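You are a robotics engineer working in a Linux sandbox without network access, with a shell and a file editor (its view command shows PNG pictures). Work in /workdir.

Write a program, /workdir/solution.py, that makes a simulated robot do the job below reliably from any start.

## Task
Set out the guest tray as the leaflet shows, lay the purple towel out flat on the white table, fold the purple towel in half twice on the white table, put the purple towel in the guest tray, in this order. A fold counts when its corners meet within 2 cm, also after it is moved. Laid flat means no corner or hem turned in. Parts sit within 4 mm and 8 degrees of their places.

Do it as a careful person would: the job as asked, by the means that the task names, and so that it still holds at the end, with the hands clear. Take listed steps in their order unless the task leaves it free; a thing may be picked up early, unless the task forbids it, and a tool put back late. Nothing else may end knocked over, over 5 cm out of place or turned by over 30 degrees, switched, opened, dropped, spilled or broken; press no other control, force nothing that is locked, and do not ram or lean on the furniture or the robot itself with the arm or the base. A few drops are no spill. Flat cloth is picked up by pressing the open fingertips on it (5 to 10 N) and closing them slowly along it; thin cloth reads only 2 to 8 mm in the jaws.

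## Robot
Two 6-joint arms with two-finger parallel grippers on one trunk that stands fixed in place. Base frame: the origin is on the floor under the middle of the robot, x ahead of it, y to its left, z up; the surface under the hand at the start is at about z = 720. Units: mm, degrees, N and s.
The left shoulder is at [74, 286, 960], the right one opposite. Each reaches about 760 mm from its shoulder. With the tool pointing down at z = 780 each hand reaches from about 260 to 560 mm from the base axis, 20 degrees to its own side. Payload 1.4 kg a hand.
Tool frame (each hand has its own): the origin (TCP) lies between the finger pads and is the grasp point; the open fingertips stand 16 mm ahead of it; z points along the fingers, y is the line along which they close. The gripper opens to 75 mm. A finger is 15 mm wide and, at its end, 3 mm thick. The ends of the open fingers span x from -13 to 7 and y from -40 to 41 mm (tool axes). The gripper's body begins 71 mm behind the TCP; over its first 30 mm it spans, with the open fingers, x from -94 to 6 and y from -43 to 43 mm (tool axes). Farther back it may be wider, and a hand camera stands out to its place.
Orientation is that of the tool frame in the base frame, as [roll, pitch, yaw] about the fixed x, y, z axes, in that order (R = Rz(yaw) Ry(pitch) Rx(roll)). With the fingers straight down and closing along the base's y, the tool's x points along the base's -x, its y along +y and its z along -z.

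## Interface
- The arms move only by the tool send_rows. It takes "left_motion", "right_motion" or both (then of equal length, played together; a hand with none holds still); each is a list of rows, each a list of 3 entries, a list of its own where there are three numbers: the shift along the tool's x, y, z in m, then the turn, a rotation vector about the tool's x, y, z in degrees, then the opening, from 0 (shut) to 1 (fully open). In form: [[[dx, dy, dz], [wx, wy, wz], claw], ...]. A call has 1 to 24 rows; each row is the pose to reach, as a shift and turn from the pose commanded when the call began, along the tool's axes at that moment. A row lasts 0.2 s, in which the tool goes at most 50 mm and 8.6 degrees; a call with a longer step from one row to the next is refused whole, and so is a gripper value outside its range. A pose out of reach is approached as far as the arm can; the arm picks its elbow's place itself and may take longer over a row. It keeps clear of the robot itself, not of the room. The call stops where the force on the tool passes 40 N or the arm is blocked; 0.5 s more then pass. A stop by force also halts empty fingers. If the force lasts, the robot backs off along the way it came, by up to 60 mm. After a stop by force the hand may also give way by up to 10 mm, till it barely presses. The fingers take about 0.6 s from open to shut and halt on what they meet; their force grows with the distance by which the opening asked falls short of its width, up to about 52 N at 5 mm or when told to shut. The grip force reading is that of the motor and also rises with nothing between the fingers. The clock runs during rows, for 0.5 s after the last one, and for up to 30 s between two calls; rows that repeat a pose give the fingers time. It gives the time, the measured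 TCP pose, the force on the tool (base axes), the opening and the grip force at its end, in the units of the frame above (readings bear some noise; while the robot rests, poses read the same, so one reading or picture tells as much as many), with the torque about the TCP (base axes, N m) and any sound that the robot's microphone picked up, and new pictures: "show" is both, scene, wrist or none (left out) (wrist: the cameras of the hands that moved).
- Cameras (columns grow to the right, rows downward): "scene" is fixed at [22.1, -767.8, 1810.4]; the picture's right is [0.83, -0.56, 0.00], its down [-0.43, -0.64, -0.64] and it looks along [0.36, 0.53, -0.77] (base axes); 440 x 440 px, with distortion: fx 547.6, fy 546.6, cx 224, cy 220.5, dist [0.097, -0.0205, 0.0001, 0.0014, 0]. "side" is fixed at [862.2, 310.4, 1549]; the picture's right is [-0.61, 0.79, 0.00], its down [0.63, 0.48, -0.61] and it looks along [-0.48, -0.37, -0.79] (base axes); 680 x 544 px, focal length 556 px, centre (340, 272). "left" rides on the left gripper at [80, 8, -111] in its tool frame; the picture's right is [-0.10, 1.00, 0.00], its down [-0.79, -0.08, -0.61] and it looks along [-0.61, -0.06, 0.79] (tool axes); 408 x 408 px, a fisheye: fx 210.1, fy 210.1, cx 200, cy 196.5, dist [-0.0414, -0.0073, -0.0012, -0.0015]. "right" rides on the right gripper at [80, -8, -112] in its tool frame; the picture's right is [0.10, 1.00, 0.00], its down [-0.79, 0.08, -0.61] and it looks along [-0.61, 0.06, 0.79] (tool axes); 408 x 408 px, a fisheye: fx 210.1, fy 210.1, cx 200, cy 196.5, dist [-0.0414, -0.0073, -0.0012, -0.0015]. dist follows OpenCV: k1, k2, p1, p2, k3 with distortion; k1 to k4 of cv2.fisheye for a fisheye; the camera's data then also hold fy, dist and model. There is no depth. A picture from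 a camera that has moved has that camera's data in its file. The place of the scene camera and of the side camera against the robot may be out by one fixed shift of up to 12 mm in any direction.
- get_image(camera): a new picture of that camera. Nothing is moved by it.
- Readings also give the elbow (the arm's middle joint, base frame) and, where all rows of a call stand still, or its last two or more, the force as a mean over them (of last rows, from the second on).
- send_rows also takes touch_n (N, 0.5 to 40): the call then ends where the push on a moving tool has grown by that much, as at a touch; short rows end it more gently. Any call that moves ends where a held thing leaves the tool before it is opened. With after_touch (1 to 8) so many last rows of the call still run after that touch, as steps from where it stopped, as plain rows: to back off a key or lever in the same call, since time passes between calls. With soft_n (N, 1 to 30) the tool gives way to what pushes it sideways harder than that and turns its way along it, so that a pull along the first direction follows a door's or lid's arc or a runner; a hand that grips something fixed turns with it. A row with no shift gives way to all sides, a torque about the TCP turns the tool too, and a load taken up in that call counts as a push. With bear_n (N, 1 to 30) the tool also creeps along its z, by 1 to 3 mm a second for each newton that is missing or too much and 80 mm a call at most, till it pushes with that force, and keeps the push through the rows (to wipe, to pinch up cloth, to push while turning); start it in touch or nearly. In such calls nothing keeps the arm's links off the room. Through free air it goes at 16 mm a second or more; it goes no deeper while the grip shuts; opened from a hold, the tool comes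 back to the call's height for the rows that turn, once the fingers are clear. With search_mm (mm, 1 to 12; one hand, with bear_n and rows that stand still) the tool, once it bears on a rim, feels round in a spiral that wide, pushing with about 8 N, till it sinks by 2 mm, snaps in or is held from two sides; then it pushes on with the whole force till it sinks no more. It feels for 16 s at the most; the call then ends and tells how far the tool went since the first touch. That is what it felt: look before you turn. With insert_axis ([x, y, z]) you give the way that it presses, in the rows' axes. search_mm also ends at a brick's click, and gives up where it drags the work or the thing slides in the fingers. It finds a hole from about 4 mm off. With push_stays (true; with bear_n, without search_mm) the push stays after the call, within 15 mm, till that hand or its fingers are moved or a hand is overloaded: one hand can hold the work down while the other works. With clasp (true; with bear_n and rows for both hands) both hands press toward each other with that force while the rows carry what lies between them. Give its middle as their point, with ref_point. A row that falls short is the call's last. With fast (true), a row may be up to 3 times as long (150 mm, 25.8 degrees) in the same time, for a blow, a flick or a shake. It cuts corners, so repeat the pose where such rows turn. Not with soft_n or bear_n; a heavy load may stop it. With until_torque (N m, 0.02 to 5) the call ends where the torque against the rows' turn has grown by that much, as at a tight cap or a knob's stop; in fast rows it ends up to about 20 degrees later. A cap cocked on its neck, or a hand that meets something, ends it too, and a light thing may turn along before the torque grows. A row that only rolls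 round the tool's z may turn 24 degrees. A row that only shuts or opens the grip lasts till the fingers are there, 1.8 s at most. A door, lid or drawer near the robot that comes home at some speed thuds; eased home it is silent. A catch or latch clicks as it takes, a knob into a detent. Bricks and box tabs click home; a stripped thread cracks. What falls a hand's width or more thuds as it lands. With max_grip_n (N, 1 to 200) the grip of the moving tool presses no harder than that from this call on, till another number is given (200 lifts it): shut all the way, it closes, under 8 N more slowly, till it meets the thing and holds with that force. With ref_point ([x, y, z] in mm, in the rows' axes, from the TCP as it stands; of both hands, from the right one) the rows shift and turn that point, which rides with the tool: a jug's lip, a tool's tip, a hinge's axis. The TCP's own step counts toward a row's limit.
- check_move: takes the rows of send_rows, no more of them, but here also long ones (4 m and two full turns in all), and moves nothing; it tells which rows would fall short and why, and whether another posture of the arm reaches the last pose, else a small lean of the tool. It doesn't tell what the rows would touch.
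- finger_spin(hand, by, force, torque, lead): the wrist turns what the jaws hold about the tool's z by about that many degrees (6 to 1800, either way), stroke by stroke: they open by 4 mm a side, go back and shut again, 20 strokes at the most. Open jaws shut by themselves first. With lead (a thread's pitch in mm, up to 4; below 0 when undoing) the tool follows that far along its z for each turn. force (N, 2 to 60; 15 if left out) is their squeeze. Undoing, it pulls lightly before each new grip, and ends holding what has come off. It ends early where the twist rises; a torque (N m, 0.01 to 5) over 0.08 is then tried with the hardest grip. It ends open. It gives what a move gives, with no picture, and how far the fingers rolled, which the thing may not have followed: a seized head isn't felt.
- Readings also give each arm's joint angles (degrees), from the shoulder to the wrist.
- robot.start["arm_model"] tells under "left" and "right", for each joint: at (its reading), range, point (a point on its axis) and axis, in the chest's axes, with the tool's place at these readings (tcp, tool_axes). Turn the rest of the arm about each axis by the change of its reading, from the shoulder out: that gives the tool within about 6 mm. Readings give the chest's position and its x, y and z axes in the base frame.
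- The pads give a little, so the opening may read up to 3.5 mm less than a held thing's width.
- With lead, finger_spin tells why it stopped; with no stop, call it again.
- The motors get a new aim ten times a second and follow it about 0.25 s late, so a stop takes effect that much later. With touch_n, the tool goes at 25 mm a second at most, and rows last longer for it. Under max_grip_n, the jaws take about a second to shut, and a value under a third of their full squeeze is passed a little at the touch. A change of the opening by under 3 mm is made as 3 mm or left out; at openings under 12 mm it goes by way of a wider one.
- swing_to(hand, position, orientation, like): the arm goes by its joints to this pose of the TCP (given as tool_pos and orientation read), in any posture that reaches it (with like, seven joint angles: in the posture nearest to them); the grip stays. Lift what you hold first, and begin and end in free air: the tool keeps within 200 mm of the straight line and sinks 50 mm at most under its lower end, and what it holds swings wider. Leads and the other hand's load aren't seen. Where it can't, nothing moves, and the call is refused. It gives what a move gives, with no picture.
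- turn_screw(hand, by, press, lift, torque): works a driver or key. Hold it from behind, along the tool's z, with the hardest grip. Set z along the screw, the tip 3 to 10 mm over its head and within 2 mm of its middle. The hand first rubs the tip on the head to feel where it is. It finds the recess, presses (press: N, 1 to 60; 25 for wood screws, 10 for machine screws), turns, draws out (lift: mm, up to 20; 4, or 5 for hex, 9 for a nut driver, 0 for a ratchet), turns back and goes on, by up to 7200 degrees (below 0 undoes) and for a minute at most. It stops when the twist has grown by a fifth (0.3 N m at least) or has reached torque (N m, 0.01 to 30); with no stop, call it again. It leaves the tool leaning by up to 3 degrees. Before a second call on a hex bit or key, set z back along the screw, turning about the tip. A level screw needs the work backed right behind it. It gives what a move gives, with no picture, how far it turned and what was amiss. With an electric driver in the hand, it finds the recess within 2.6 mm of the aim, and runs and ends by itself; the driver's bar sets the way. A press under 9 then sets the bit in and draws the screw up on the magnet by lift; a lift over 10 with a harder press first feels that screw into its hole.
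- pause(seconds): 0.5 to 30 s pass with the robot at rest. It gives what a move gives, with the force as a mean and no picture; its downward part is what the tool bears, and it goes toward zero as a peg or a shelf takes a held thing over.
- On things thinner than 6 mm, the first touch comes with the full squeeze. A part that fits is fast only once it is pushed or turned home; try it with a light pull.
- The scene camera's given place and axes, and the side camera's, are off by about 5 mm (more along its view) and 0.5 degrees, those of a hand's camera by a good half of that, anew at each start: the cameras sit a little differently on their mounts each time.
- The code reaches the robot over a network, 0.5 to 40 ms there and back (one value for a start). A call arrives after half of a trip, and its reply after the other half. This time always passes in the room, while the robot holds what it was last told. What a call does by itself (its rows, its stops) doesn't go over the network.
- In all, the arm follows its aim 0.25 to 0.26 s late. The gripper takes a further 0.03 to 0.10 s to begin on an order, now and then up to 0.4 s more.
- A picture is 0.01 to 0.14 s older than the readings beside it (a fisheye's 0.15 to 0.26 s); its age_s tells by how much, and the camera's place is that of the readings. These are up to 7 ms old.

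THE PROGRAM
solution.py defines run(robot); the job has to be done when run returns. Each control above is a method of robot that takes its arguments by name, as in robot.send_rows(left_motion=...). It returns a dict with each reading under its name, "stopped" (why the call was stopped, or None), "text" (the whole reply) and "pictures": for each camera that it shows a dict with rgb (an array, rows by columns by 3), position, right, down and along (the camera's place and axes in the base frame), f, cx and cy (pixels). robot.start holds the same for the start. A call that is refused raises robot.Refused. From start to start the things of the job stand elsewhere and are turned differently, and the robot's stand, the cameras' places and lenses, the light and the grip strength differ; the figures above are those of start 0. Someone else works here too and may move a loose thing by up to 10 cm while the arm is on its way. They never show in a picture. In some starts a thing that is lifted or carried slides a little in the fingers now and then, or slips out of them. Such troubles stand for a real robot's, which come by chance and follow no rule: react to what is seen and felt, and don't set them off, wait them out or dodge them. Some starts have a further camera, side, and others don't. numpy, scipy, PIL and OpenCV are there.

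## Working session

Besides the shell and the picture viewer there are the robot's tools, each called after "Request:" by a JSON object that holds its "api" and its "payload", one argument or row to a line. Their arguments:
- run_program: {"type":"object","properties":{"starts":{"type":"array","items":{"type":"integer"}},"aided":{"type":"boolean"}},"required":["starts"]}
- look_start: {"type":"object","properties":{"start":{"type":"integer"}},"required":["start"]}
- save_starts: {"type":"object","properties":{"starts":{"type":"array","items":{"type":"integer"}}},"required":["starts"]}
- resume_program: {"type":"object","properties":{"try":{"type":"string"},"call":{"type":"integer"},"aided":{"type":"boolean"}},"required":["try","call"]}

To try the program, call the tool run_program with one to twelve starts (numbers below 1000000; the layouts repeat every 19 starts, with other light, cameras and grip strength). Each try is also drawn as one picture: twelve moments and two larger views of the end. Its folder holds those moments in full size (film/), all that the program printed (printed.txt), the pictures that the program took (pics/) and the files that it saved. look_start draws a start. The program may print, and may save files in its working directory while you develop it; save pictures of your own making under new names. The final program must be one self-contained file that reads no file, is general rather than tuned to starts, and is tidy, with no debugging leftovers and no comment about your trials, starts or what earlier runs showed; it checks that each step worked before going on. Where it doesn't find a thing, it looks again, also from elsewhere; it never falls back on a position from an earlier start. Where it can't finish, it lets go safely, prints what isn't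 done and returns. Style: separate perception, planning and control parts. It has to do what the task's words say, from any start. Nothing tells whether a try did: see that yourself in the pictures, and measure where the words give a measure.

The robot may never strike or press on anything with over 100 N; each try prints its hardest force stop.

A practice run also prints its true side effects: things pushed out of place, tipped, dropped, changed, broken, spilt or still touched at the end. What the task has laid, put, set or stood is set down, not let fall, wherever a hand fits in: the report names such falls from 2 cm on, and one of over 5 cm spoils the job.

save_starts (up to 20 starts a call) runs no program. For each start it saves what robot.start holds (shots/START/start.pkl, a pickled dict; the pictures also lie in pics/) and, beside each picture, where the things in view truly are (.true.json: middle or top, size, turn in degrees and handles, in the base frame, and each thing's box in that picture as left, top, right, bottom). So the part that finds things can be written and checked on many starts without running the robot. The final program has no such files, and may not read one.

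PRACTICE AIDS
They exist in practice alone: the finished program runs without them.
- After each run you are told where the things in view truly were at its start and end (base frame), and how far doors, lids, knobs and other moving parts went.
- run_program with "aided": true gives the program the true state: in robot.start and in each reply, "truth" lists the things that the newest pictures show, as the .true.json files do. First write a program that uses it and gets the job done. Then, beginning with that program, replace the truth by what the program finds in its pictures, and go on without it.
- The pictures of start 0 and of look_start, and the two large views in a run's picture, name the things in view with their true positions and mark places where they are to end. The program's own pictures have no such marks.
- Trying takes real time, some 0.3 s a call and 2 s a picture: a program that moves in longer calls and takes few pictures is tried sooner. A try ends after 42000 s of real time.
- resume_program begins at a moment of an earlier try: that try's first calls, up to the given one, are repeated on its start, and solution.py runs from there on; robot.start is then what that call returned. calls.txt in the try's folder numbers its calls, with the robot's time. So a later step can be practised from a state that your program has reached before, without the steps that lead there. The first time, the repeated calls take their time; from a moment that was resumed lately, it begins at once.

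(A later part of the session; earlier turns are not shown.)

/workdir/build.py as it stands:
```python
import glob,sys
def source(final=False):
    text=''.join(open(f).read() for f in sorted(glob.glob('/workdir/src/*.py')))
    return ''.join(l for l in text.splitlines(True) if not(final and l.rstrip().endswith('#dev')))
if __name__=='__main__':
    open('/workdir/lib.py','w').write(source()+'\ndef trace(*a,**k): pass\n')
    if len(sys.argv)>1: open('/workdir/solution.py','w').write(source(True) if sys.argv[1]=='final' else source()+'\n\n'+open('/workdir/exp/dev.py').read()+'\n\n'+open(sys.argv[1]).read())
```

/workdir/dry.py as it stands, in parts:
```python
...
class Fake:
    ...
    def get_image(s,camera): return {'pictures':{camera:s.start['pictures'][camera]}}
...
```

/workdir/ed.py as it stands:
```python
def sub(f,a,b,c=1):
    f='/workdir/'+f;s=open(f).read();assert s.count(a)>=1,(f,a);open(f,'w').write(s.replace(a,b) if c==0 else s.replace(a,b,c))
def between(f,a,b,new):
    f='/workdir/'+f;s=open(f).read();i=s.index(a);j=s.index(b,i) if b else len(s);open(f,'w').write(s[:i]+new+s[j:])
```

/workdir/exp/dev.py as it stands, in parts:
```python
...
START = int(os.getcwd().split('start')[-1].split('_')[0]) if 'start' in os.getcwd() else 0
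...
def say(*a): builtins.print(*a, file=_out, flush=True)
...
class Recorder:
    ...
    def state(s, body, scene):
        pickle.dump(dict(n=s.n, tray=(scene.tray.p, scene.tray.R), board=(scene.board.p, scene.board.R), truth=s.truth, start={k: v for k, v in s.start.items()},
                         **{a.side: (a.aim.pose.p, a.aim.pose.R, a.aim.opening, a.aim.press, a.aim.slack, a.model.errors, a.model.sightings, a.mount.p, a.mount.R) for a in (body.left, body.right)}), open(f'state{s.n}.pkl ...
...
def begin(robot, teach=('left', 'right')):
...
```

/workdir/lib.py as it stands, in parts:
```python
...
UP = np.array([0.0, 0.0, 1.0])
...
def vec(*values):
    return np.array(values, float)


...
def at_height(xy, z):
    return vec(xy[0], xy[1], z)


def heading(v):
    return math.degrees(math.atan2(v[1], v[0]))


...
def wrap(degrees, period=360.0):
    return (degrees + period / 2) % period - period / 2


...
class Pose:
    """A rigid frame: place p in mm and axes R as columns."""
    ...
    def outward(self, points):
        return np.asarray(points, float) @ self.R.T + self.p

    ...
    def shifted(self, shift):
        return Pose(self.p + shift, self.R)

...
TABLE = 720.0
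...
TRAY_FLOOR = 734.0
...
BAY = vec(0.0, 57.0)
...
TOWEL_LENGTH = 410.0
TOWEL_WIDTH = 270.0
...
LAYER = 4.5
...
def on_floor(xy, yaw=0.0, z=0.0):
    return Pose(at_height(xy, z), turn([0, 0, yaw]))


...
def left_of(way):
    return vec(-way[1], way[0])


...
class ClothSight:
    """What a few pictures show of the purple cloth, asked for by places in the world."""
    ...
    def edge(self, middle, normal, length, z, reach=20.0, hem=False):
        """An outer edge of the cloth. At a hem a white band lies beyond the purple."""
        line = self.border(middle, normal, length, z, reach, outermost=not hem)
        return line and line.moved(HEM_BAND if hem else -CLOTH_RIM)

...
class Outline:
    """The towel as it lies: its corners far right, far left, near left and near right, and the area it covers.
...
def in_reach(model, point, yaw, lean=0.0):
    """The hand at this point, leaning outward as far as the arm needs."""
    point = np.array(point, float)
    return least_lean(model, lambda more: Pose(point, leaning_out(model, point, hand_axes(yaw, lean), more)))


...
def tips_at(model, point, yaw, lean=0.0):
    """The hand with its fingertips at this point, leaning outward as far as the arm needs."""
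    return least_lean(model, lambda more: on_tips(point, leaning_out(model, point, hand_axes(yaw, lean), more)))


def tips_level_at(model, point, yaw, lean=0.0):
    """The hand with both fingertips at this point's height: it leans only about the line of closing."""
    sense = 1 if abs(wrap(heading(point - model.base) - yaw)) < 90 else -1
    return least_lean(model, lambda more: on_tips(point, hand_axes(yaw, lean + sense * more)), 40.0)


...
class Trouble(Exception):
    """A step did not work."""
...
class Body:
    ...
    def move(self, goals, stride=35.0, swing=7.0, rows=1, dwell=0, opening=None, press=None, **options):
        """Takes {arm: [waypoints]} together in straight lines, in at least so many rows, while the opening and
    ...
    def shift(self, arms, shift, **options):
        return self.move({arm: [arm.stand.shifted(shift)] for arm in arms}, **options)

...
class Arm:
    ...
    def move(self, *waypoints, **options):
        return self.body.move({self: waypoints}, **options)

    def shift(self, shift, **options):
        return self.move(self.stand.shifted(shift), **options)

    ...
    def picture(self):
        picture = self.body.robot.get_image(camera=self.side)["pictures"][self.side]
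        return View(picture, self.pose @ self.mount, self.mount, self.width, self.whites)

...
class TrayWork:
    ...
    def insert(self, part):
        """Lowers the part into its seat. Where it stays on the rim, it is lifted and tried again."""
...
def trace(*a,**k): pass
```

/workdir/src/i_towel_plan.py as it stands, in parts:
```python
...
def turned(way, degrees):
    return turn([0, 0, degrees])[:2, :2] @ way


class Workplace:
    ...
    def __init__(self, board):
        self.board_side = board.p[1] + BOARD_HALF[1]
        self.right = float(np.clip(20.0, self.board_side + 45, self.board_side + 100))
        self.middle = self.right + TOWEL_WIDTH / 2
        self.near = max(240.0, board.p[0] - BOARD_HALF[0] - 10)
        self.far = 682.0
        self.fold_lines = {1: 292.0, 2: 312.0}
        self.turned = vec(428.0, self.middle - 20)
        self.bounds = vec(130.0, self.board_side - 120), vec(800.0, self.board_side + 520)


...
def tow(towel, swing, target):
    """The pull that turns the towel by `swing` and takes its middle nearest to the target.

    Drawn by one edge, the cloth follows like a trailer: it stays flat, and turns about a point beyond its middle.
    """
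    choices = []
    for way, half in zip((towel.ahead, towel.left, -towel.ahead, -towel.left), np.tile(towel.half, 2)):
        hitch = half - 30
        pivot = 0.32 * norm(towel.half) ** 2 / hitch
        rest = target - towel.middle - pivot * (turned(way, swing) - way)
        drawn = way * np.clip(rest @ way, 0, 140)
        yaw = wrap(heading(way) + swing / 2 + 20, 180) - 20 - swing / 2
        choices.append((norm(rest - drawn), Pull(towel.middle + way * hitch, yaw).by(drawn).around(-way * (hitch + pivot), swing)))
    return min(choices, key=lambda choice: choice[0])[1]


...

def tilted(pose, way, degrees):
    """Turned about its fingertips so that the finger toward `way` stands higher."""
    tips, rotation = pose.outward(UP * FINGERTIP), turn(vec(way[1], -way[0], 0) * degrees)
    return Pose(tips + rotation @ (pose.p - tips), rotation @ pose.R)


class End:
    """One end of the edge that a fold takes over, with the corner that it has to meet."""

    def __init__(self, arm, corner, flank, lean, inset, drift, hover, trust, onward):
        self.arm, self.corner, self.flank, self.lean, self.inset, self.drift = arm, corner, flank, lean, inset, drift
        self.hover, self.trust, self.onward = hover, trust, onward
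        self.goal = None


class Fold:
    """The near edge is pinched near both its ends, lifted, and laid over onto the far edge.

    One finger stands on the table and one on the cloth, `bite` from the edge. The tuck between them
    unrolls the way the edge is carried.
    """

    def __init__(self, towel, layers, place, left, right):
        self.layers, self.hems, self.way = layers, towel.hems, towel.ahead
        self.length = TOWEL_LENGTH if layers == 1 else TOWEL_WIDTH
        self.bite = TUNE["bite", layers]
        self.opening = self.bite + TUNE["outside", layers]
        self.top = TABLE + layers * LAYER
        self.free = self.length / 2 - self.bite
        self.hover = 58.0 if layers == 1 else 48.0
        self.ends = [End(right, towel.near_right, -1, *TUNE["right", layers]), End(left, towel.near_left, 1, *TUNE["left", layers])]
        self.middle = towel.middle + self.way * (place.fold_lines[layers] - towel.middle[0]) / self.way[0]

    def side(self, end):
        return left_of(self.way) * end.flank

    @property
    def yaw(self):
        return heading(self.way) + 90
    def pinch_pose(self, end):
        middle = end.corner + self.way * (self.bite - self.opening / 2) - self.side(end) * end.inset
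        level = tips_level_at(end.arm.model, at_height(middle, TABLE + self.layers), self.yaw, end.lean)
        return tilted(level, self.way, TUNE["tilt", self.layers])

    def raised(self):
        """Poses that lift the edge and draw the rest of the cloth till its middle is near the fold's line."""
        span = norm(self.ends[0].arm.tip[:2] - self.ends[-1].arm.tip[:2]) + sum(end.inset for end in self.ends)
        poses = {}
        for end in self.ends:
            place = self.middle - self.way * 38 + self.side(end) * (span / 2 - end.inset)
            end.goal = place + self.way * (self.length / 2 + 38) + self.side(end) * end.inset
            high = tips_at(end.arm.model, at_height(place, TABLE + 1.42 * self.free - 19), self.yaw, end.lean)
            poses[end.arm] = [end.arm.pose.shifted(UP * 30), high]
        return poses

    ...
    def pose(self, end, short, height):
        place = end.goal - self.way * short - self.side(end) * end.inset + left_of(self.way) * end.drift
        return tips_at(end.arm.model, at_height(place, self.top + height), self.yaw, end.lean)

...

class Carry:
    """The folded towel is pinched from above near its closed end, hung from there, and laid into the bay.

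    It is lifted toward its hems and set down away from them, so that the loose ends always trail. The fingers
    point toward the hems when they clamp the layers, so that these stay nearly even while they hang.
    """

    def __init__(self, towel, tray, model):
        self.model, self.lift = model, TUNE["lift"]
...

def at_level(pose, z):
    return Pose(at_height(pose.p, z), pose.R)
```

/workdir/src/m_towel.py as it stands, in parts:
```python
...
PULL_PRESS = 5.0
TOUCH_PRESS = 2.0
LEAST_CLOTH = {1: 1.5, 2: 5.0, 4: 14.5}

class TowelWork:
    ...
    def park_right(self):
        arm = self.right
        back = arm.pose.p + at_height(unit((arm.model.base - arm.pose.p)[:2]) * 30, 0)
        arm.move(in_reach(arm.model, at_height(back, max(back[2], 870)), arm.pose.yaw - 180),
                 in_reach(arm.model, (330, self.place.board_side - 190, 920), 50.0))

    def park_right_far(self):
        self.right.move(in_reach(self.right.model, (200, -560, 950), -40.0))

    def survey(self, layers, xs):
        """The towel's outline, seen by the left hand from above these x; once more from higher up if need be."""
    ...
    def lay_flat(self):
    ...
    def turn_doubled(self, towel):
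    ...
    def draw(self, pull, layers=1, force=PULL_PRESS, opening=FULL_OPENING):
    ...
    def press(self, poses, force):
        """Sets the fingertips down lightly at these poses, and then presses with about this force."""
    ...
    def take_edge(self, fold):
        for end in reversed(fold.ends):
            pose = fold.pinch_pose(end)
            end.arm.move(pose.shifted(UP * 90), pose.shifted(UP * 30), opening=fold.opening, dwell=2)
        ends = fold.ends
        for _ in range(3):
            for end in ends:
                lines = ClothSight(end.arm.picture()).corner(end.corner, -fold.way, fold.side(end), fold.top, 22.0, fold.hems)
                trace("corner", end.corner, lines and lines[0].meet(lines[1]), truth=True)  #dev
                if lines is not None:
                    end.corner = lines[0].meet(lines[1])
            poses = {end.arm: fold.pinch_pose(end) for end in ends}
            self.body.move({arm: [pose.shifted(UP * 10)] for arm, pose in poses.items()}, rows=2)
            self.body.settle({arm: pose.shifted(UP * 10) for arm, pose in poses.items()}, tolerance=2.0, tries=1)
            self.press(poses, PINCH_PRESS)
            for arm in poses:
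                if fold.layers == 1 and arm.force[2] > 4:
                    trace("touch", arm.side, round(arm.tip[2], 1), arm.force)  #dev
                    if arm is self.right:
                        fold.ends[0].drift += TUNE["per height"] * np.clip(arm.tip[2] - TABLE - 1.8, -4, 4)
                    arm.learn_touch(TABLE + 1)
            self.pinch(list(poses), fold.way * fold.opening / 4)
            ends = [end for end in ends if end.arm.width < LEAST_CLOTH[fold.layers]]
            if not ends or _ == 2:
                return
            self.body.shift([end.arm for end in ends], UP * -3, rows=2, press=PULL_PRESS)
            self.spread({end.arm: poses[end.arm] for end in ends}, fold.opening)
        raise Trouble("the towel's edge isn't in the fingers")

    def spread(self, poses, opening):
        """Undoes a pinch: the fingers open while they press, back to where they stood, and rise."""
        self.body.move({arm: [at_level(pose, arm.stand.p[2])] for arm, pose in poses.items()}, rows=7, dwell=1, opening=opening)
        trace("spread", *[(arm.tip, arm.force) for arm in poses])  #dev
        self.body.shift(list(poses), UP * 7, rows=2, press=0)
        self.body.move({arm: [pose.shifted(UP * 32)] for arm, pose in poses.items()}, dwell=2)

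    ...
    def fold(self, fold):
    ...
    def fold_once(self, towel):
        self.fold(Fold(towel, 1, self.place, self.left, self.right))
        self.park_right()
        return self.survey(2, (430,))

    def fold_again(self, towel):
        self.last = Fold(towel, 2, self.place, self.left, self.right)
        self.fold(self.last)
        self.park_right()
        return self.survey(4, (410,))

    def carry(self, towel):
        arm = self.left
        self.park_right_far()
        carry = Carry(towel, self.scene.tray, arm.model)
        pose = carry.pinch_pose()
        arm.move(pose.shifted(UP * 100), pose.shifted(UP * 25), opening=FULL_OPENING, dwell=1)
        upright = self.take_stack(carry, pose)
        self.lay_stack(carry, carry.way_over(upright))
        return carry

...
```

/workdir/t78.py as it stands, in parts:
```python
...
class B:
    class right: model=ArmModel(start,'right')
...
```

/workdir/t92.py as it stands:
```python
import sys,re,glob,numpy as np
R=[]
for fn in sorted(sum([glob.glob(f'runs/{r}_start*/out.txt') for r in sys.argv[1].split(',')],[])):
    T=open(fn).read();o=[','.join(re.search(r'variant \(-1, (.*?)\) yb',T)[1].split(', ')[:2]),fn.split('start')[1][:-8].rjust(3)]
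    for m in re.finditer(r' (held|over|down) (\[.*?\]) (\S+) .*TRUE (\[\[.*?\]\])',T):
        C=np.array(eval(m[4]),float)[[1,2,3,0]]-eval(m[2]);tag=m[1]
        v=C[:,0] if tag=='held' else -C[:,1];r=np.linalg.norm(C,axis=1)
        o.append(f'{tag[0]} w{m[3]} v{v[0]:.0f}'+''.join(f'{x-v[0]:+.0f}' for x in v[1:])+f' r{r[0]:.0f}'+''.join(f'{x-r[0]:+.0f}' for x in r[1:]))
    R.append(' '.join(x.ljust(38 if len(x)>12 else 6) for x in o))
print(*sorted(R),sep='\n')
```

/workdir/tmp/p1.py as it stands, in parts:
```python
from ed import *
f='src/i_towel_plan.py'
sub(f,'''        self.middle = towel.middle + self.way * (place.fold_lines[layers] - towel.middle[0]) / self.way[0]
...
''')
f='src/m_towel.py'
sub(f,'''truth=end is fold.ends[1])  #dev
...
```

View /workdir/runs/038_start1/film.png

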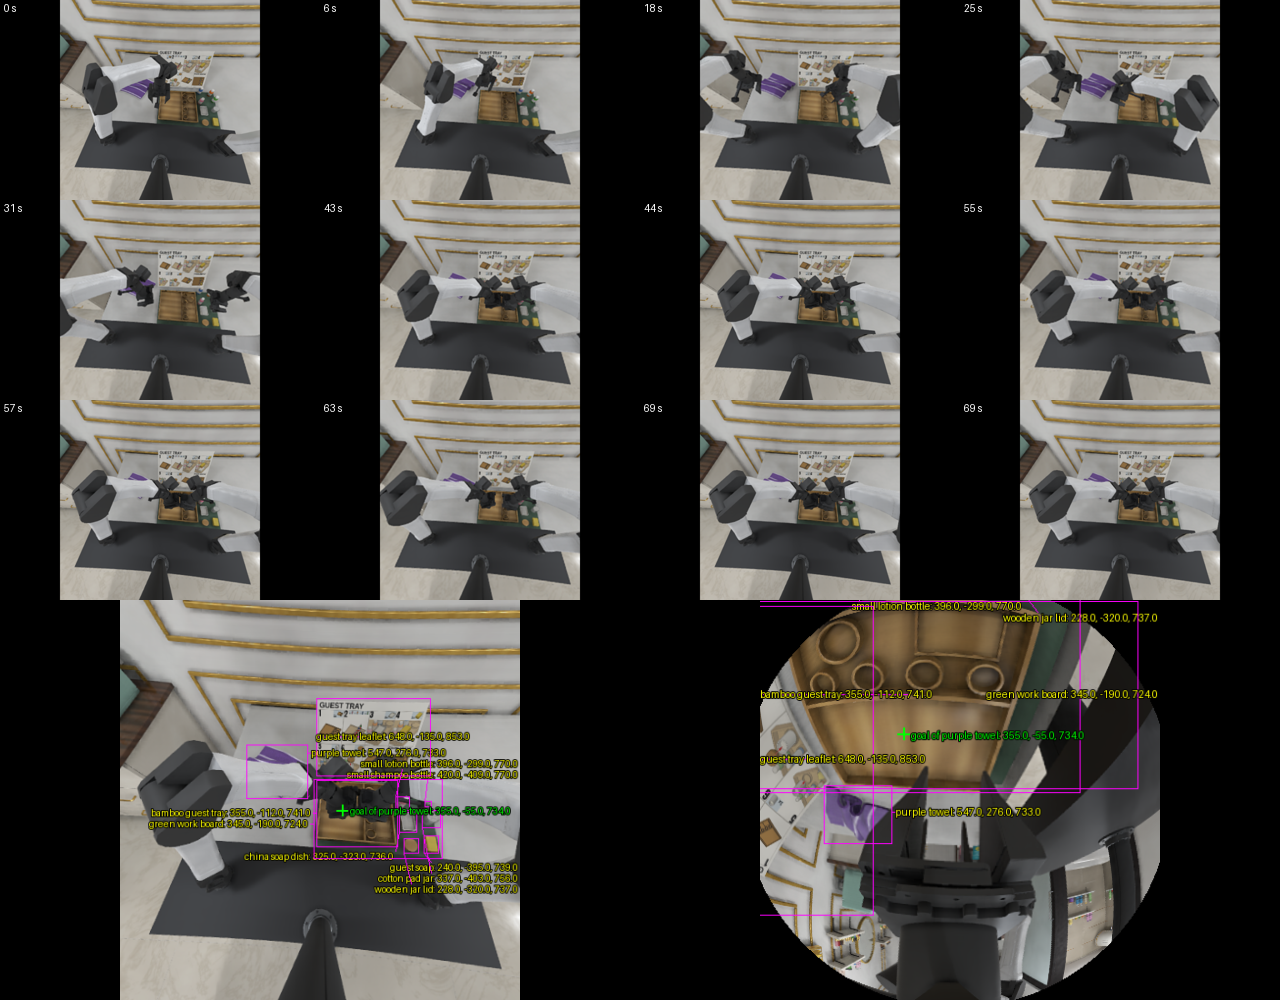

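View /workdir/tmp/m.png

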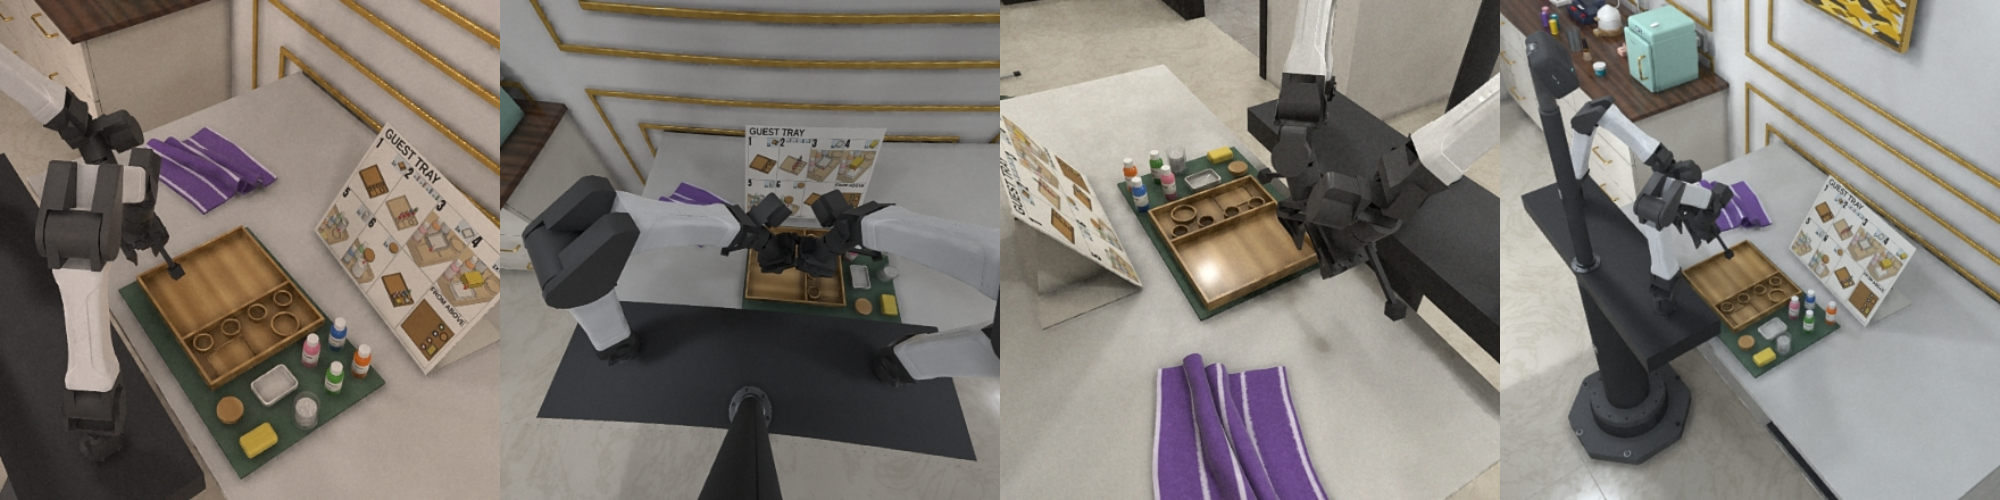

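```bash
cd /workdir && cp src/i_towel_plan.py tmp/i_towel_plan_straddle.py && cp src/m_towel.py tmp/m_towel_straddle.py && python t92.py 036 | head -12 && cat > /tmp/e.py <<'E'
from ed import *
f='src/i_towel_plan.py'
between(f,'class End:','class Fold:','''class End:
    """One end of the edge that is pinched, how the hand stands there, and the corner that it has to meet in a fold."""

    def __init__(self, arm, corner, flank, yaw, lean, inset, drift=0.0, hover=0.0, trust=0.0, onward=0.0):
        self.arm, self.corner, self.flank, self.yaw, self.lean, self.inset = arm, corner, flank, yaw, lean, inset
        self.drift, self.hover, self.trust, self.onward = drift, hover, trust, onward
        self.goal = None


class Edge:
    """The near edge is pinched near both its ends: one finger stands on the table and one on the cloth, `bite`
    from the edge, and they shut on the tuck that rises between them."""

    def __init__(self, towel, layers, ends):
        self.layers, self.ends, self.hems, self.way = layers, ends, towel.hems, towel.ahead
        self.bite = TUNE["bite", layers]
        self.opening = self.bite + TUNE["outside", layers]
        self.top = TABLE + layers * LAYER

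    def side(self, end):
        return left_of(self.way) * end.flank

    def yaw(self, end):
        return heading(self.way) + end.yaw

    def pinch_pose(self, end):
        middle = end.corner + self.way * (self.bite - self.opening / 2) - self.side(end) * end.inset
        level = tips_level_at(end.arm.model, at_height(middle, TABLE + TUNE["level", self.layers]), self.yaw(end), end.lean)
        return tilted(level, self.way, TUNE["tilt", self.layers])


''')
s=open(f).read()
a=s.index('class Fold:');b=s.index('    def raised(self):')
s=s[:a]+'''class Fold(Edge):
    """The near edge is lifted and laid over onto the far edge. Its tucks unroll the way that it is carried."""

    def __init__(self, towel, layers, place, left, right):
        super().__init__(towel, layers, [End(right, towel.near_right, -1, 90.0, *TUNE["right", layers]),
                                         End(left, towel.near_left, 1, 90.0, *TUNE["left", layers])])
        self.length = TOWEL_LENGTH if layers == 1 else TOWEL_WIDTH
        self.free = self.length / 2 - self.bite
        self.hover = 58.0 if layers == 1 else 48.0
        self.middle = towel.middle + self.way * (place.fold_lines[layers] - towel.middle[0]) / self.way[0]

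'''+s[b:]
s=s.replace('self.yaw, end.lean)\n            poses','self.yaw(end), end.lean)\n            poses').replace('self.top + height), self.yaw, end.lean)','self.top + height), self.yaw(end), end.lean)')
a=s.index('class Carry:');b=s.index('def at_level')
s=s[:a]+'''class Carry(Edge):
    """The folded towel hangs from its closed end, evenly like a curtain, and is laid into the bay.

    It is lifted toward its hems and set down away from them, so that the loose ends always trail. To pinch
    so narrow an edge, the hands stand back to back and lean apart.
    """

    def __init__(self, towel, bay, left, right):
        self.span, inset = TUNE["span"], TUNE["inset"]
        super().__init__(towel, 4, [End(right, towel.near_right, -1, 90.0, TUNE["leans"][0], inset),
                                    End(left, towel.near_left, 1, -90.0, TUNE["leans"][1], towel.widths[0] - inset - self.span)])
        self.bay, self.hanging = bay, TOWEL_LENGTH / 2 - self.bite + 8
        self.aside = inset + self.span / 2 - towel.widths[0] / 2
        self.first_touch, self.rest = TUNE["first"], TUNE["hem"] - self.hanging

    def pose(self, end, x, height):
        point = self.bay.outward((x, self.aside + end.flank * self.span / 2, height))
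        return tips_at(end.arm.model, point, self.bay.yaw + end.yaw, end.lean)

    def way_over(self, end):
        start = end.arm.tip
        lifts = [start + at_height(self.way * along, up) * self.hanging for along, up in ((0.08, 0.15), (0.55, 0.75), (0.9, 1.25), (0.9, 1.5))]
        return [tips_at(end.arm.model, point, self.yaw(end), end.lean) for point in lifts] + [self.pose(end, self.first_touch, 1.4 * self.hanging)]

    def way_down(self, end):
        return [self.pose(end, self.rest + along * (self.first_touch - self.rest), up * self.hanging)
                for along, up in ((1.0, 1.15), (0.62, 0.8), (0.25, 0.42), (0.0, 0.15))]

    def rest_pose(self, end, opening=16.0):
        """The fingers at this opening, with the one toward the hems where it was set down."""
        return tilted(self.pose(end, self.rest - (opening - 16) / 2, TUNE["level", 4]), self.bay.R[:2, 0], TUNE["tilt", 4])


'''+s[b:]
a=s.index('def tilted(')
s=s[:a]+'''def next_stack_turn(towel, place):
    """The pull that takes the folded towel further toward lying with its hems farthest; None once it does."""
    across_stripes = towel.ahead if towel.hems[0] else towel.left
    swing = 45 - wrap(heading(across_stripes) + 45, 180)
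    swing = -wrap(heading(across_stripes) + 45, 180) + 45
    if abs(swing) > 65:
        return tow(towel, swing / 2, towel.middle + vec(-47, -20))
    off = towel.middle - place.stacked
    if abs(swing) < 12 and min(towel.near_left[0], towel.near_right[0]) > 255 and off[0] < 45 and -25 < off[1] < 50:
        return None
    return tow(towel, swing, place.stacked)


'''.replace("    swing = 45 - wrap(heading(across_stripes) + 45, 180)\n","")+s[a:]
s=s.replace("        self.bounds =","        self.stacked = vec(385.0, max(self.board_side + 125, 60.0))\n        self.bounds =")
open(f,'w').write(s)
f='src/m_towel.py'
s=open(f).read()
a=s.index('    def carry(self, towel):')
s=s[:a]+'''    def turn_stack(self, towel):
        for _ in range(6):
            pull = next_stack_turn(towel, self.place)
            if pull is None:
                return towel
            self.draw(pull, 4)
            towel = self.survey(4, (400,))
        raise Trouble("the folded towel isn't turned for the tray")

    def carry(self, towel, bay):
        carry = Carry(towel, bay, self.left, self.right)
        arms = [end.arm for end in carry.ends]
        self.take_edge(carry)
        self.left.picture(), trace("held", self.left.tip, self.left.width, truth=True)  #dev
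        self.body.move({end.arm: carry.way_over(end) for end in carry.ends}, stride=26, swing=6, dwell=2)
        self.body.robot.get_image(camera="scene"), trace("over", self.left.tip, self.left.width, self.right.tip, self.right.width, self.left.force, truth=True)  #dev
        self.body.move({end.arm: carry.way_down(end) for end in carry.ends}, stride=16, swing=5, dwell=1)
        self.left.picture(), trace("down", self.left.tip, self.left.width, self.right.tip, self.right.width, self.left.force, truth=True)  #dev
        if TUNE["pressed"]:
            self.press({end.arm: carry.rest_pose(end) for end in carry.ends}, PULL_PRESS)
        else:
            self.body.move({end.arm: [carry.rest_pose(end).shifted(UP * 12)] for end in carry.ends}, rows=2, dwell=1)
        self.spread({end.arm: carry.rest_pose(end, carry.opening) for end in carry.ends}, carry.opening)
        self.body.shift(arms, UP * 100)
'''
s=s.replace('''            for end in ends:
                lines = ClothSight''','''            for end in ends if fold.layers < 4 else ():
                lines = ClothSight''')
s=s.replace('''    def park_right_far(self):
        self.right.move(in_reach(self.right.model, (200, -560, 950), -40.0))

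''','')
s=s.replace("LEAST_CLOTH = {1: 1.5, 2: 5.0, 4: 14.5}","LEAST_CLOTH = {1: 1.5, 2: 5.0, 4: 9.0}")
open(f,'w').write(s)
E
python /tmp/e.py && cat > exp/e33.py <<'E'
#    bite outside level tilt pressed first hem
VAR=[(60,12,7,7,1,110,97),(46,14,7,8,1,112,92),(95,-22,11,0,1,95,100),(60,12,7,7,0,110,97)]
TUNE={"sweep":(22,15),('bite',1):30,('bite',2):44,('outside',1):18,('outside',2):18,('stripe',1):7,('stripe',-1):3,'per height':1.5,
 ('right',1):(12,30,27,55,.4,16.5),('left',1):(0,20,3,43,.85,12),('right',2):(25,26,-4,0,0,12),('left',2):(-20,26,-1,0,0,12),
 ('back',1,1):0,('back',1,-1):0,('back',2,-1):5,('back',2,1):1,('tip',-1):36,('tip',1):36,('tilt',1):0,('tilt',2):5,('level',1):1,('level',2):2,
 'span':82,'inset':20,'leans':(29,40)}
def use(v): TUNE.update(zip((('bite',4),('outside',4),('level',4),('tilt',4),'pressed','first','hem'),v))
def fake_towel(rec,w,scene):
        C=[np.array(rec.truth['purple towel']['own_corners'])[:,:2]];p=w.place
        def rect(c,hx,hy,h=0,hems=(True,False)): return Outline([np.array(c)+turned(vec(a*hx,b*hy),h) for a,b in((1,-1),(1,1),(-1,1),(-1,-1))],1,hems)
        seq=[Outline(C[0],1,(True,False)),rect((p.near+205,p.middle),205,135),rect((394,p.middle),102,135),rect((432,p.middle+90),102,135,-43),rect(p.turned,135,102,4,(False,True)),rect((392,p.turned[1]),68,102,0,(False,True)),
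             rect((345,p.turned[1]-20),68,102,44,(False,True))]+[rect(p.stacked,102,68,3)]*5
        if C[0][:2,0].mean()<p.far-30: seq.insert(1,rect((p.far-120,p.middle),120,135))
        globals()['find_towel']=lambda *a:seq.pop(0)
        ClothSight.corner=ClothSight.edge=ClothSight.stripe=lambda *a,**k:None;scene.look=lambda a:a.picture()
def experiment(robot):
    rec,body,scene,L,R=begin(robot)
    w=TowelWork(body,scene)
    if rec.fake: fake_towel(rec,w,scene)
    k={0:0,2:1,3:2,4:3,5:0,6:1,7:2,8:3,9:0,10:1,13:2,16:3}.get(START%19,0)
    say('variant',(-1,k),'yb',w.place.board_side)
    w.park_right()
    t=w.lay_flat();rec.towel('FLAT')
    t=w.fold_once(t);rec.towel('FOLD1')
    t=w.turn_doubled(t);rec.towel('TURNED')
    t=w.fold_again(t);rec.towel('FOLD2')
    t=w.turn_stack(t);rec.towel('STACKED');rec.state(body,scene)
    use(VAR[k]);say('use',k);w.carry(t,on_floor(t.middle) .shifted(UP*TABLE));w.park_right();t=w.survey(4,(400,));rec.towel('AGAIN')
    t=w.turn_stack(t);rec.towel('STACKED')
    k=(k+1+START%2)%4
    use(VAR[k]);say('use',k);w.carry(t,scene.tray@Pose(at_height(BAY+vec(0,10),TRAY_FLOOR)));w.park_right()
    L.move(in_reach(L.model,scene.tray.outward((10,70,900)),0),dwell=2);L.picture();rec.towel('END')
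E
grep -n "def on_floor" -A4 src/*.py; python build.py exp/e33.py && python dry.py 0 3 4 5 6 7 8 9 10 13 16 2>&1 | grep -E "=====|LIMIT|CRASH|Trouble|drawn|over|failed" | cut -c1-150 | head -90
```

```text
-12,18  98    h w11.6 v51-13-3-8 r171-3-3-10         o w10.8 v100+4+11+7 r184-5-12-21       d w10.5 v84+8-4-8 r164-2+5-2          
-12,18 101    h w11.6 v55-9-8-2 r167-4-12-8          o w10.9 v39+17+16+14 r190-17-28-30     d w10.6 v30+29+30+25 r147+8+5+9       
-12,18 104    h w10.5 v67-2-11-9 r169-0+3+1          o w10.4 v64+23+23+25 r188-12-16-19     d w10.4 v66+23+15+14 r172-5-2+2       
-12,18 111    h w12.8 v46+0+10-2 r166-2-3-4          o w11.9 v42+16+25+24 r181-12-13-17     d w11.6 v43+16+20+12 r163-4+4+2       
-8,0    95    h w12.1 v46-4-4-8 r162-2-10-16         o w11.4 v30+18+15+20 r186-16-20-37     d w11.4 v40+17+12+13 r153-3+6-7       
-8,0    99    h w13.0 v47+2+3+0 r155-0-5-2           o w12.3 v25+18+38+41 r178-10-23-23     d w12.3 v37+17+38+28 r133+18+12+21    
-8,0   102    h w12.9 v58+1+1+1 r163-4-4+3           o w11.7 v48+20+32+32 r184-14-15-14     d w11.7 v35+30+39+32 r141+14+17+24    
-8,0   105    h w11.2 v70-3-7-7 r160-3-7-6           o w10.8 v62+25+30+21 r189-18-24-27     d w10.5 v61+24+19+13 r159-4+0+1       
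-8,36   97    h w10.4 v49-8-8-4 r174-2-6-7           o w9.6 v45+10+19+21 r190-10-21-24      d w9.6 v50+7+15+15 r157+12+11+15      
-8,36  100    h w11.1 v49-6-15-8 r169-0-7-14         o w10.0 v47+21+11+16 r188-11-20-28     d w10.0 v45+29+19+22 r133+26+24+23    
-8,36  103    h w11.2 v63-4-5-4 r171+4-1-1           o w10.4 v37+17+29+31 r187-5-16-21      d w10.1 v47+14+22+17 r159+11+10+11    
-8,36  108    h w11.4 v52-5-17-5 r166-1-5-9          o w10.4 v37+24+24+30 r188-17-20-28     d w10.4 v38+24+20+25 r166-10-5-6      
src/d_tray.py:8:def on_floor(xy, yaw=0.0, z=0.0):
src/d_tray.py-9-    return Pose(at_height(xy, z), turn([0, 0, yaw]))
src/d_tray.py-10-
src/d_tray.py-11-
src/d_tray.py-12-def bamboo(view):
===== 0
#19 t=38 w=1 drawn [482,273] 15 | [250,231] 0 | [255,229,688] [0,0,0] z 690
   LIMIT 73 right [ 47.  72.  42.  37.  82. -42.] [477. 146. 771.]
#64 t=93 w=2 drawn [322,231] 0 | [380,372] -45 | [376,372,701] [0,0,0] z 708
#76 t=110 w=2 drawn [485,272] -43 | [421,131] -90 | [414,131,684] [0,0,0] z 691
   LIMIT 143 right [ 45.  59.  43.  52.  71. -46.] [454. 127. 875.]
#114 t=162 w=3 drawn [392,283] -90 | [294,242] -45 | [293,240,703] [0,0,0] z 704
#124 t=176 w=3 drawn [395,139] -46 | [478,196] 0 | [473,199,695] [0,0,0] z 703
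#141 t=201 w=4 over [495,208,933] 15.0 [497,129,942] 15.0 [0,0,0] TRUE [[713,147,727],[669,414,723],[427,391,725],[495,143,723]] 0.53
#168 t=247 w=5 over [516,-10,971] 15.0 [517,-93,964] 15.0 [0,0,0] TRUE [[713,147,727],[669,414,723],[427,391,725],[495,143,723]] 0.53
===== 3
   LIMIT 12 right [-53.  -2.  98.  80.  90. -53.] [ 182. -519. 1014.]
#19 t=39 w=1 drawn [470,138] -8 | [250,136] 0 | [253,135,684] [0,1,-1] z 687
   LIMIT 74 right [ 42.  70.  43.  56.  81. -47.] [464.  56. 767.]
   LIMIT 76 right [ 40.  68.  42.  53.  81. -49.] [495.  56. 792.]
#64 t=94 w=2 drawn [322,136] 0 | [380,277] -45 | [377,277,701] [0,1,-1] z 707
#77 t=113 w=2 drawn [485,177] -43 | [421,36] -90 | [413,38,678] [0,1,-1] z 688
#115 t=165 w=3 drawn [392,188] -90 | [294,147] -45 | [293,148,705] [0,1,-1] z 707
#125 t=181 w=3 drawn [318,69] 44 | [411,-5] 90 | [400,8,690] [0,1,-1] z 707
#142 t=206 w=4 over [480,94,884] 15.0 [481,11,889] 15.0 [0,1,-1] TRUE [[630,-70,727],[698,193,723],[467,269,725],[429,14,723]] 0.54
#169 t=249 w=4 over [464,-160,952] 15.0 [468,-243,953] 15.0 [0,1,-1] TRUE [[630,-70,727],[698,193,723],[467,269,725],[429,14,723]] 0.54
===== 4
#19 t=38 w=1 drawn [608,176] -27 | [660,191] 0 | [637,197,632] [1,0,1] z 660
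#31 t=55 w=1 drawn [464,181] 0 | [250,181] 0 | [254,180,683] [1,0,1] z 686
   LIMIT 91 right [ 44.  70.  42.  46.  81. -46.] [486.  99. 781.]
#75 t=109 w=3 drawn [322,181] 0 | [380,322] -45 | [377,323,703] [1,0,1] z 709
#87 t=127 w=3 drawn [485,222] -43 | [421,81] -90 | [413,82,682] [1,0,1] z 690
   LIMIT 159 right [ 41.  57.  43.  62.  70. -50.] [452.  76. 885.]
#125 t=178 w=4 drawn [392,233] -90 | [294,192] -45 | [292,190,706] [1,0,1] z 707
#135 t=192 w=4 drawn [395,89] -46 | [478,146] 0 | [474,150,690] [1,0,1] z 699
#152 t=217 w=5 over [496,160,933] 15.0 [496,79,940] 15.0 [1,0,1] TRUE [[567,45,727],[689,288,723],[479,411,725],[389,170,723]] 0.54
#176 t=259 w=5 over [465,-59,957] 15.0 [462,-144,948] 15.0 [1,0,1] TRUE [[567,45,727],[689,288,723],[479,411,725],[389,170,723]] 0.54
===== 5
   LIMIT 6 left [47. 54. 43. 76. 92. 84.] [380. -98. 901.]
#19 t=37 w=1 drawn [596,118] -29 | [660,165] 0 | [636,174,630] [0,0,0] z 660
#31 t=54 w=1 drawn [464,155] 0 | [250,155] 0 | [253,154,681] [0,0,0] z 685
   LIMIT 90 right [ 42.  69.  42.  50.  81. -47.] [486.  74. 781.]
#75 t=108 w=2 drawn [322,155] 0 | [380,296] -45 | [377,297,702] [0,0,0] z 708
#88 t=127 w=3 drawn [485,196] -43 | [421,56] -90 | [413,57,680] [0,0,0] z 689
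#126 t=179 w=4 drawn [392,207] -90 | [294,166] -45 | [292,165,705] [0,0,0] z 707
   LIMIT 189 left [ 21.  54. 113.  -1.  55. 117.] [400.  33. 712.]
#136 t=194 w=4 drawn [318,89] 44 | [409,13] 90 | [398,24,692] [0,0,0] z 708
#152 t=221 w=4 over [496,109,933] 15.0 [497,29,940] 15.0 [0,0,0] TRUE [[549,-11,727],[681,226,723],[477,358,725],[376,121,723]] 0.54
#178 t=264 w=5 over [448,-112,896] 15.0 [448,-193,900] 15.0 [0,0,0] TRUE [[549,-11,727],[681,226,723],[477,358,725],[376,121,723]] 0.54
===== 6
#19 t=37 w=1 drawn [600,183] -18 | [660,191] 0 | [636,198,633] [-1,0,0] z 662
#31 t=53 w=1 drawn [464,181] 0 | [250,181] 0 | [254,180,683] [-1,0,0] z 686
   LIMIT 89 right [ 44.  70.  42.  45.  81. -46.] [486.  99. 781.]
#75 t=107 w=2 drawn [322,181] 0 | [380,322] -45 | [377,323,703] [-1,0,0] z 709
#87 t=125 w=3 drawn [485,222] -43 | [421,81] -90 | [413,82,682] [-1,0,0] z 690
   LIMIT 157 right [ 41.  57.  43.  62.  70. -50.] [453.  76. 886.]
#125 t=176 w=4 drawn [392,233] -90 | [294,192] -45 | [292,190,706] [-1,0,0] z 707
#135 t=191 w=4 drawn [395,89] -46 | [478,146] 0 | [474,150,690] [-1,0,0] z 699
#152 t=215 w=4 over [498,160,952] 15.0 [498,79,960] 15.0 [-1,0,0] TRUE [[579,47,727],[663,305,723],[438,396,725],[384,144,723]] 0.54
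#178 t=259 w=5 over [448,-62,896] 15.0 [448,-143,901] 15.0 [-1,0,0] TRUE [[579,47,727],[663,305,723],[438,396,725],[384,144,723]] 0.54
===== 7
#19 t=39 w=1 drawn [535,282] -25 | [660,291] 0 | [640,294,653] [0,0,0] z 678
#31 t=56 w=1 drawn [464,281] 0 | [250,281] 0 | [256,281,686] [0,0,0] z 689
   LIMIT 92 right [ 49.  67.  42.  27.  81. -40.] [495. 197. 842.]
#76 t=111 w=2 drawn [322,281] 0 | [380,422] -45 | [376,421,701] [0,0,0] z 708
#88 t=129 w=3 drawn [485,322] -43 | [421,181] -90 | [414,180,686] [0,0,0] z 691
   LIMIT 160 right [ 49.  71.  41.  38.  72. -42.] [446. 174. 787.]
#126 t=180 w=4 drawn [392,333] -90 | [294,292] -45 | [293,290,704] [0,0,0] z 705
#136 t=194 w=4 drawn [395,189] -46 | [478,246] 0 | [473,248,697] [0,0,0] z 705
#153 t=218 w=5 over [480,261,883] 15.0 [482,179,893] 15.0 [0,0,0] TRUE [[498,149,727],[612,396,723],[398,512,725],[316,268,723]] 0.54
#180 t=260 w=6 over [462,39,958] 15.0 [463,-44,948] 15.0 [0,0,0] TRUE [[498,149,727],[612,396,723],[398,512,725],[316,268,723]] 0.54
===== 8
#19 t=36 w=1 drawn [587,179] -18 | [660,191] 0 | [639,199,638] [0,0,0] z 665
#31 t=53 w=1 drawn [464,181] 0 | [250,181] 0 | [254,180,683] [0,0,0] z 686
   LIMIT 89 right [ 44.  70.  42.  45.  81. -46.] [486.  99. 781.]
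#75 t=107 w=2 drawn [322,181] 0 | [380,322] -45 | [377,323,703] [0,0,0] z 709
#87 t=125 w=3 drawn [485,222] -43 | [421,81] -90 | [413,82,682] [0,0,0] z 690
   LIMIT 157 right [ 41.  57.  43.  62.  70. -50.] [453.  76. 886.]
#125 t=176 w=4 drawn [392,233] -90 | [294,192] -45 | [292,190,706] [0,0,0] z 707
#135 t=190 w=4 drawn [395,89] -46 | [478,146] 0 | [474,150,690] [0,0,0] z 699
#152 t=215 w=4 over [496,160,933] 15.0 [496,79,940] 15.0 [0,0,0] TRUE [[566,43,727],[649,301,723],[423,392,725],[370,139,723]] 0.54
#176 t=257 w=5 over [465,-59,957] 15.0 [462,-144,948] 15.0 [0,0,0] TRUE [[566,43,727],[649,301,723],[423,392,725],[370,139,723]] 0.54
===== 9
   LIMIT 6 left [26. 56. 43. 69. 93. 32.] [504.  62. 885.]
#19 t=40 w=1 drawn [489,392] -5 | [280,281] 0 | [281,278,687] [1,1,0] z 687
   LIMIT 76 right [ 49.  67.  42.  27.  81. -40.] [494. 197. 842.]
#64 t=94 w=2 drawn [322,281] 0 | [380,422] -45 | [376,421,701] [1,1,0] z 708
#76 t=112 w=3 drawn [485,322] -43 | [421,181] -90 | [414,180,685] [1,1,0] z 691
   LIMIT 144 right [ 48.  69.  43.  36.  71. -43.] [453. 175. 798.]
#114 t=163 w=4 drawn [392,333] -90 | [294,292] -45 | [293,290,704] [1,1,0] z 705
#124 t=178 w=4 drawn [395,189] -46 | [478,246] 0 | [473,248,697] [1,1,0] z 705
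#141 t=203 w=4 over [496,260,932] 15.0 [497,180,944] 15.0 [1,1,0] TRUE [[662,192,727],[714,458,723],[479,522,725],[456,265,723]] 0.54
#167 t=246 w=5 over [550,40,895] 15.0 [552,-42,898] 15.0 [1,1,0] TRUE [[662,192,727],[714,458,723],[479,522,725],[456,265,723]] 0.54
===== 10
   LIMIT 6 left [47. 54. 43. 76. 92. 84.] [380. -99. 902.]
```

```bash
cd /workdir && cat > /tmp/e.py <<'E'
from ed import *
f='src/i_towel_plan.py'
sub(f,"towel.middle + vec(-47, -20))","place.stacked + vec(30, 35))")
sub(f,"        hitch = half - 30\n","        hitch = half - 30\n        if hitch < 55 and abs(swing) > 20:\n            continue\n")
sub(f,"TOWEL_LENGTH / 2 - self.bite + 8","TUNE['hanging']")
sub(f,"towel.near_right[0]) > 255 and off[0] < 45","towel.near_right[0]) > place.near + 10 and off[0] < 45")
sub(f,"self.stacked = vec(385.0,","self.stacked = vec(self.near + 140,")
f='exp/e33.py'
sub(f,"VAR=[(60,12,7,7,1,110,97),(46,14,7,8,1,112,92),(95,-22,11,0,1,95,100),(60,12,7,7,0,110,97)]","VAR=[(60,12,7,7,1,114,97,160),(46,14,7,8,1,114,94,170),(95,-22,11,0,1,112,100,122),(60,12,7,7,0,114,97,160)]")
sub(f,"'first','hem')","'first','hem','hanging')")
sub(f,"rect((345,p.turned[1]-20),68,102,44","rect((439,p.stacked[1]+35),68,102,44")
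E
python /tmp/e.py; python build.py exp/e33.py && python dry.py 0 2 3 4 5 6 7 8 9 10 13 16 2>&1 | awk '/FOLD2/{p=1} /=====/{p=0;print} p' | grep -E "=====|LIMIT|CRASH|Trouble|drawn|over|failed" | cut -c1-75 | head -90
```

```text
===== 0
#114 t=162 w=3 drawn [392,139] -90 | [490,160] -45 | [483,164,686] [0,0,0] 
#124 t=176 w=3 drawn [389,262] -46 | [321,189] 0 | [320,189,700] [0,0,0] z 
#141 t=201 w=4 over [494,208,942] 15.0 [496,129,952] 15.0 [0,0,0] TRUE [[71
#168 t=247 w=5 over [518,-10,976] 15.0 [519,-93,968] 15.0 [0,0,0] TRUE [[71
===== 2
#113 t=163 w=3 drawn [392,89] -90 | [490,110] -45 | [483,115,685] [1,0,0] z
#123 t=177 w=3 drawn [389,212] -46 | [321,139] 0 | [320,140,698] [1,0,0] z 
#140 t=201 w=4 over [495,160,957] 15.0 [495,79,965] 15.0 [1,0,0] TRUE [[618
#166 t=245 w=5 over [465,-62,901] 15.0 [466,-143,906] 15.0 [1,0,0] TRUE [[6
===== 3
#115 t=166 w=3 drawn [392,44] -90 | [490,44] -45 | [483,51,684] [0,1,-1] z 
#125 t=180 w=3 drawn [389,147] -46 | [321,73] 0 | [320,77,693] [0,1,-1] z 7
#142 t=204 w=4 over [492,94,889] 15.0 [492,11,887] 15.0 [0,1,-1] TRUE [[630
#169 t=247 w=5 over [468,-160,962] 15.0 [472,-243,963] 15.0 [0,1,-1] TRUE [
===== 4
#125 t=178 w=4 drawn [392,89] -90 | [490,110] -45 | [483,115,685] [1,0,1] z
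#135 t=192 w=4 drawn [389,212] -46 | [321,139] 0 | [320,140,698] [1,0,1] z 
#152 t=217 w=4 over [495,160,943] 15.0 [496,79,950] 15.0 [1,0,1] TRUE [[567
#176 t=259 w=5 over [469,-61,962] 15.0 [470,-143,962] 15.0 [1,0,1] TRUE [[5
===== 5
#126 t=179 w=4 drawn [392,63] -90 | [490,60] -45 | [485,64,686] [0,0,0] z 6
#136 t=193 w=4 drawn [389,162] -46 | [321,89] 0 | [320,93,695] [0,0,0] z 70
#153 t=219 w=5 over [495,109,943] 15.0 [494,28,946] 15.0 [0,0,0] TRUE [[549
#179 t=262 w=5 over [465,-113,901] 15.0 [465,-193,906] 15.0 [0,0,0] TRUE [[
===== 6
#125 t=176 w=3 drawn [392,89] -90 | [490,110] -45 | [483,115,685] [-1,0,0] 
#135 t=190 w=4 drawn [389,212] -46 | [321,139] 0 | [320,140,698] [-1,0,0] z
#152 t=215 w=4 over [495,160,957] 15.0 [494,78,960] 15.0 [-1,0,0] TRUE [[57
#178 t=259 w=5 over [465,-62,901] 15.0 [466,-143,906] 15.0 [-1,0,0] TRUE [[
===== 7
#126 t=180 w=4 drawn [392,189] -90 | [490,210] -45 | [483,214,690] [0,0,0] 
#136 t=194 w=4 drawn [389,312] -46 | [321,239] 0 | [323,237,702] [0,0,0] z 
#153 t=218 w=4 over [492,261,888] 15.0 [495,179,900] 15.0 [0,0,0] TRUE [[49
#180 t=261 w=5 over [468,40,962] 15.0 [469,-44,959] 15.0 [0,0,0] TRUE [[498
===== 8
#125 t=176 w=3 drawn [392,89] -90 | [490,110] -45 | [483,115,685] [0,0,0] z
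#135 t=190 w=4 drawn [389,212] -46 | [321,139] 0 | [320,140,698] [0,0,0] z 
#152 t=215 w=4 over [495,160,943] 15.0 [496,79,950] 15.0 [0,0,0] TRUE [[566
#176 t=257 w=5 over [469,-61,962] 15.0 [470,-143,962] 15.0 [0,0,0] TRUE [[5
===== 9
#114 t=164 w=3 drawn [392,189] -90 | [490,210] -45 | [483,214,690] [1,1,0] 
#124 t=177 w=3 drawn [389,312] -46 | [336,224] 0 | [334,222,700] [1,1,0] z 
#141 t=202 w=4 over [525,260,942] 15.0 [526,179,954] 15.0 [1,1,0] TRUE [[66
#167 t=246 w=5 over [567,40,901] 15.0 [569,-42,904] 15.0 [1,1,0] TRUE [[662
===== 10
#126 t=179 w=3 drawn [392,63] -90 | [490,60] -45 | [485,64,686] [0,0,0] z 6
#136 t=193 w=4 drawn [389,162] -46 | [321,89] 0 | [320,93,695] [0,0,0] z 70
#153 t=218 w=4 over [495,109,957] 15.0 [494,28,960] 15.0 [0,0,0] TRUE [[517
#179 t=261 w=5 over [465,-113,901] 15.0 [465,-193,906] 15.0 [0,0,0] TRUE [[
===== 13
#125 t=178 w=3 drawn [392,89] -90 | [490,110] -45 | [483,115,685] [-1,1,1] 
#135 t=192 w=3 drawn [389,212] -46 | [321,139] 0 | [320,140,698] [-1,1,1] z
#152 t=216 w=4 over [492,160,889] 15.0 [494,79,896] 15.0 [-1,1,1] TRUE [[50
#179 t=260 w=5 over [469,-61,962] 15.0 [470,-143,962] 15.0 [-1,1,1] TRUE [[
===== 16
#126 t=178 w=3 drawn [392,189] -90 | [490,210] -45 | [483,214,690] [-1,0,0]
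#136 t=192 w=3 drawn [389,312] -46 | [321,239] 0 | [323,237,702] [-1,0,0] z
#153 t=218 w=4 over [495,260,942] 15.0 [496,179,953] 15.0 [-1,0,0] TRUE [[6
#177 t=259 w=5 over [468,40,962] 15.0 [469,-44,959] 15.0 [-1,0,0] TRUE [[63
```

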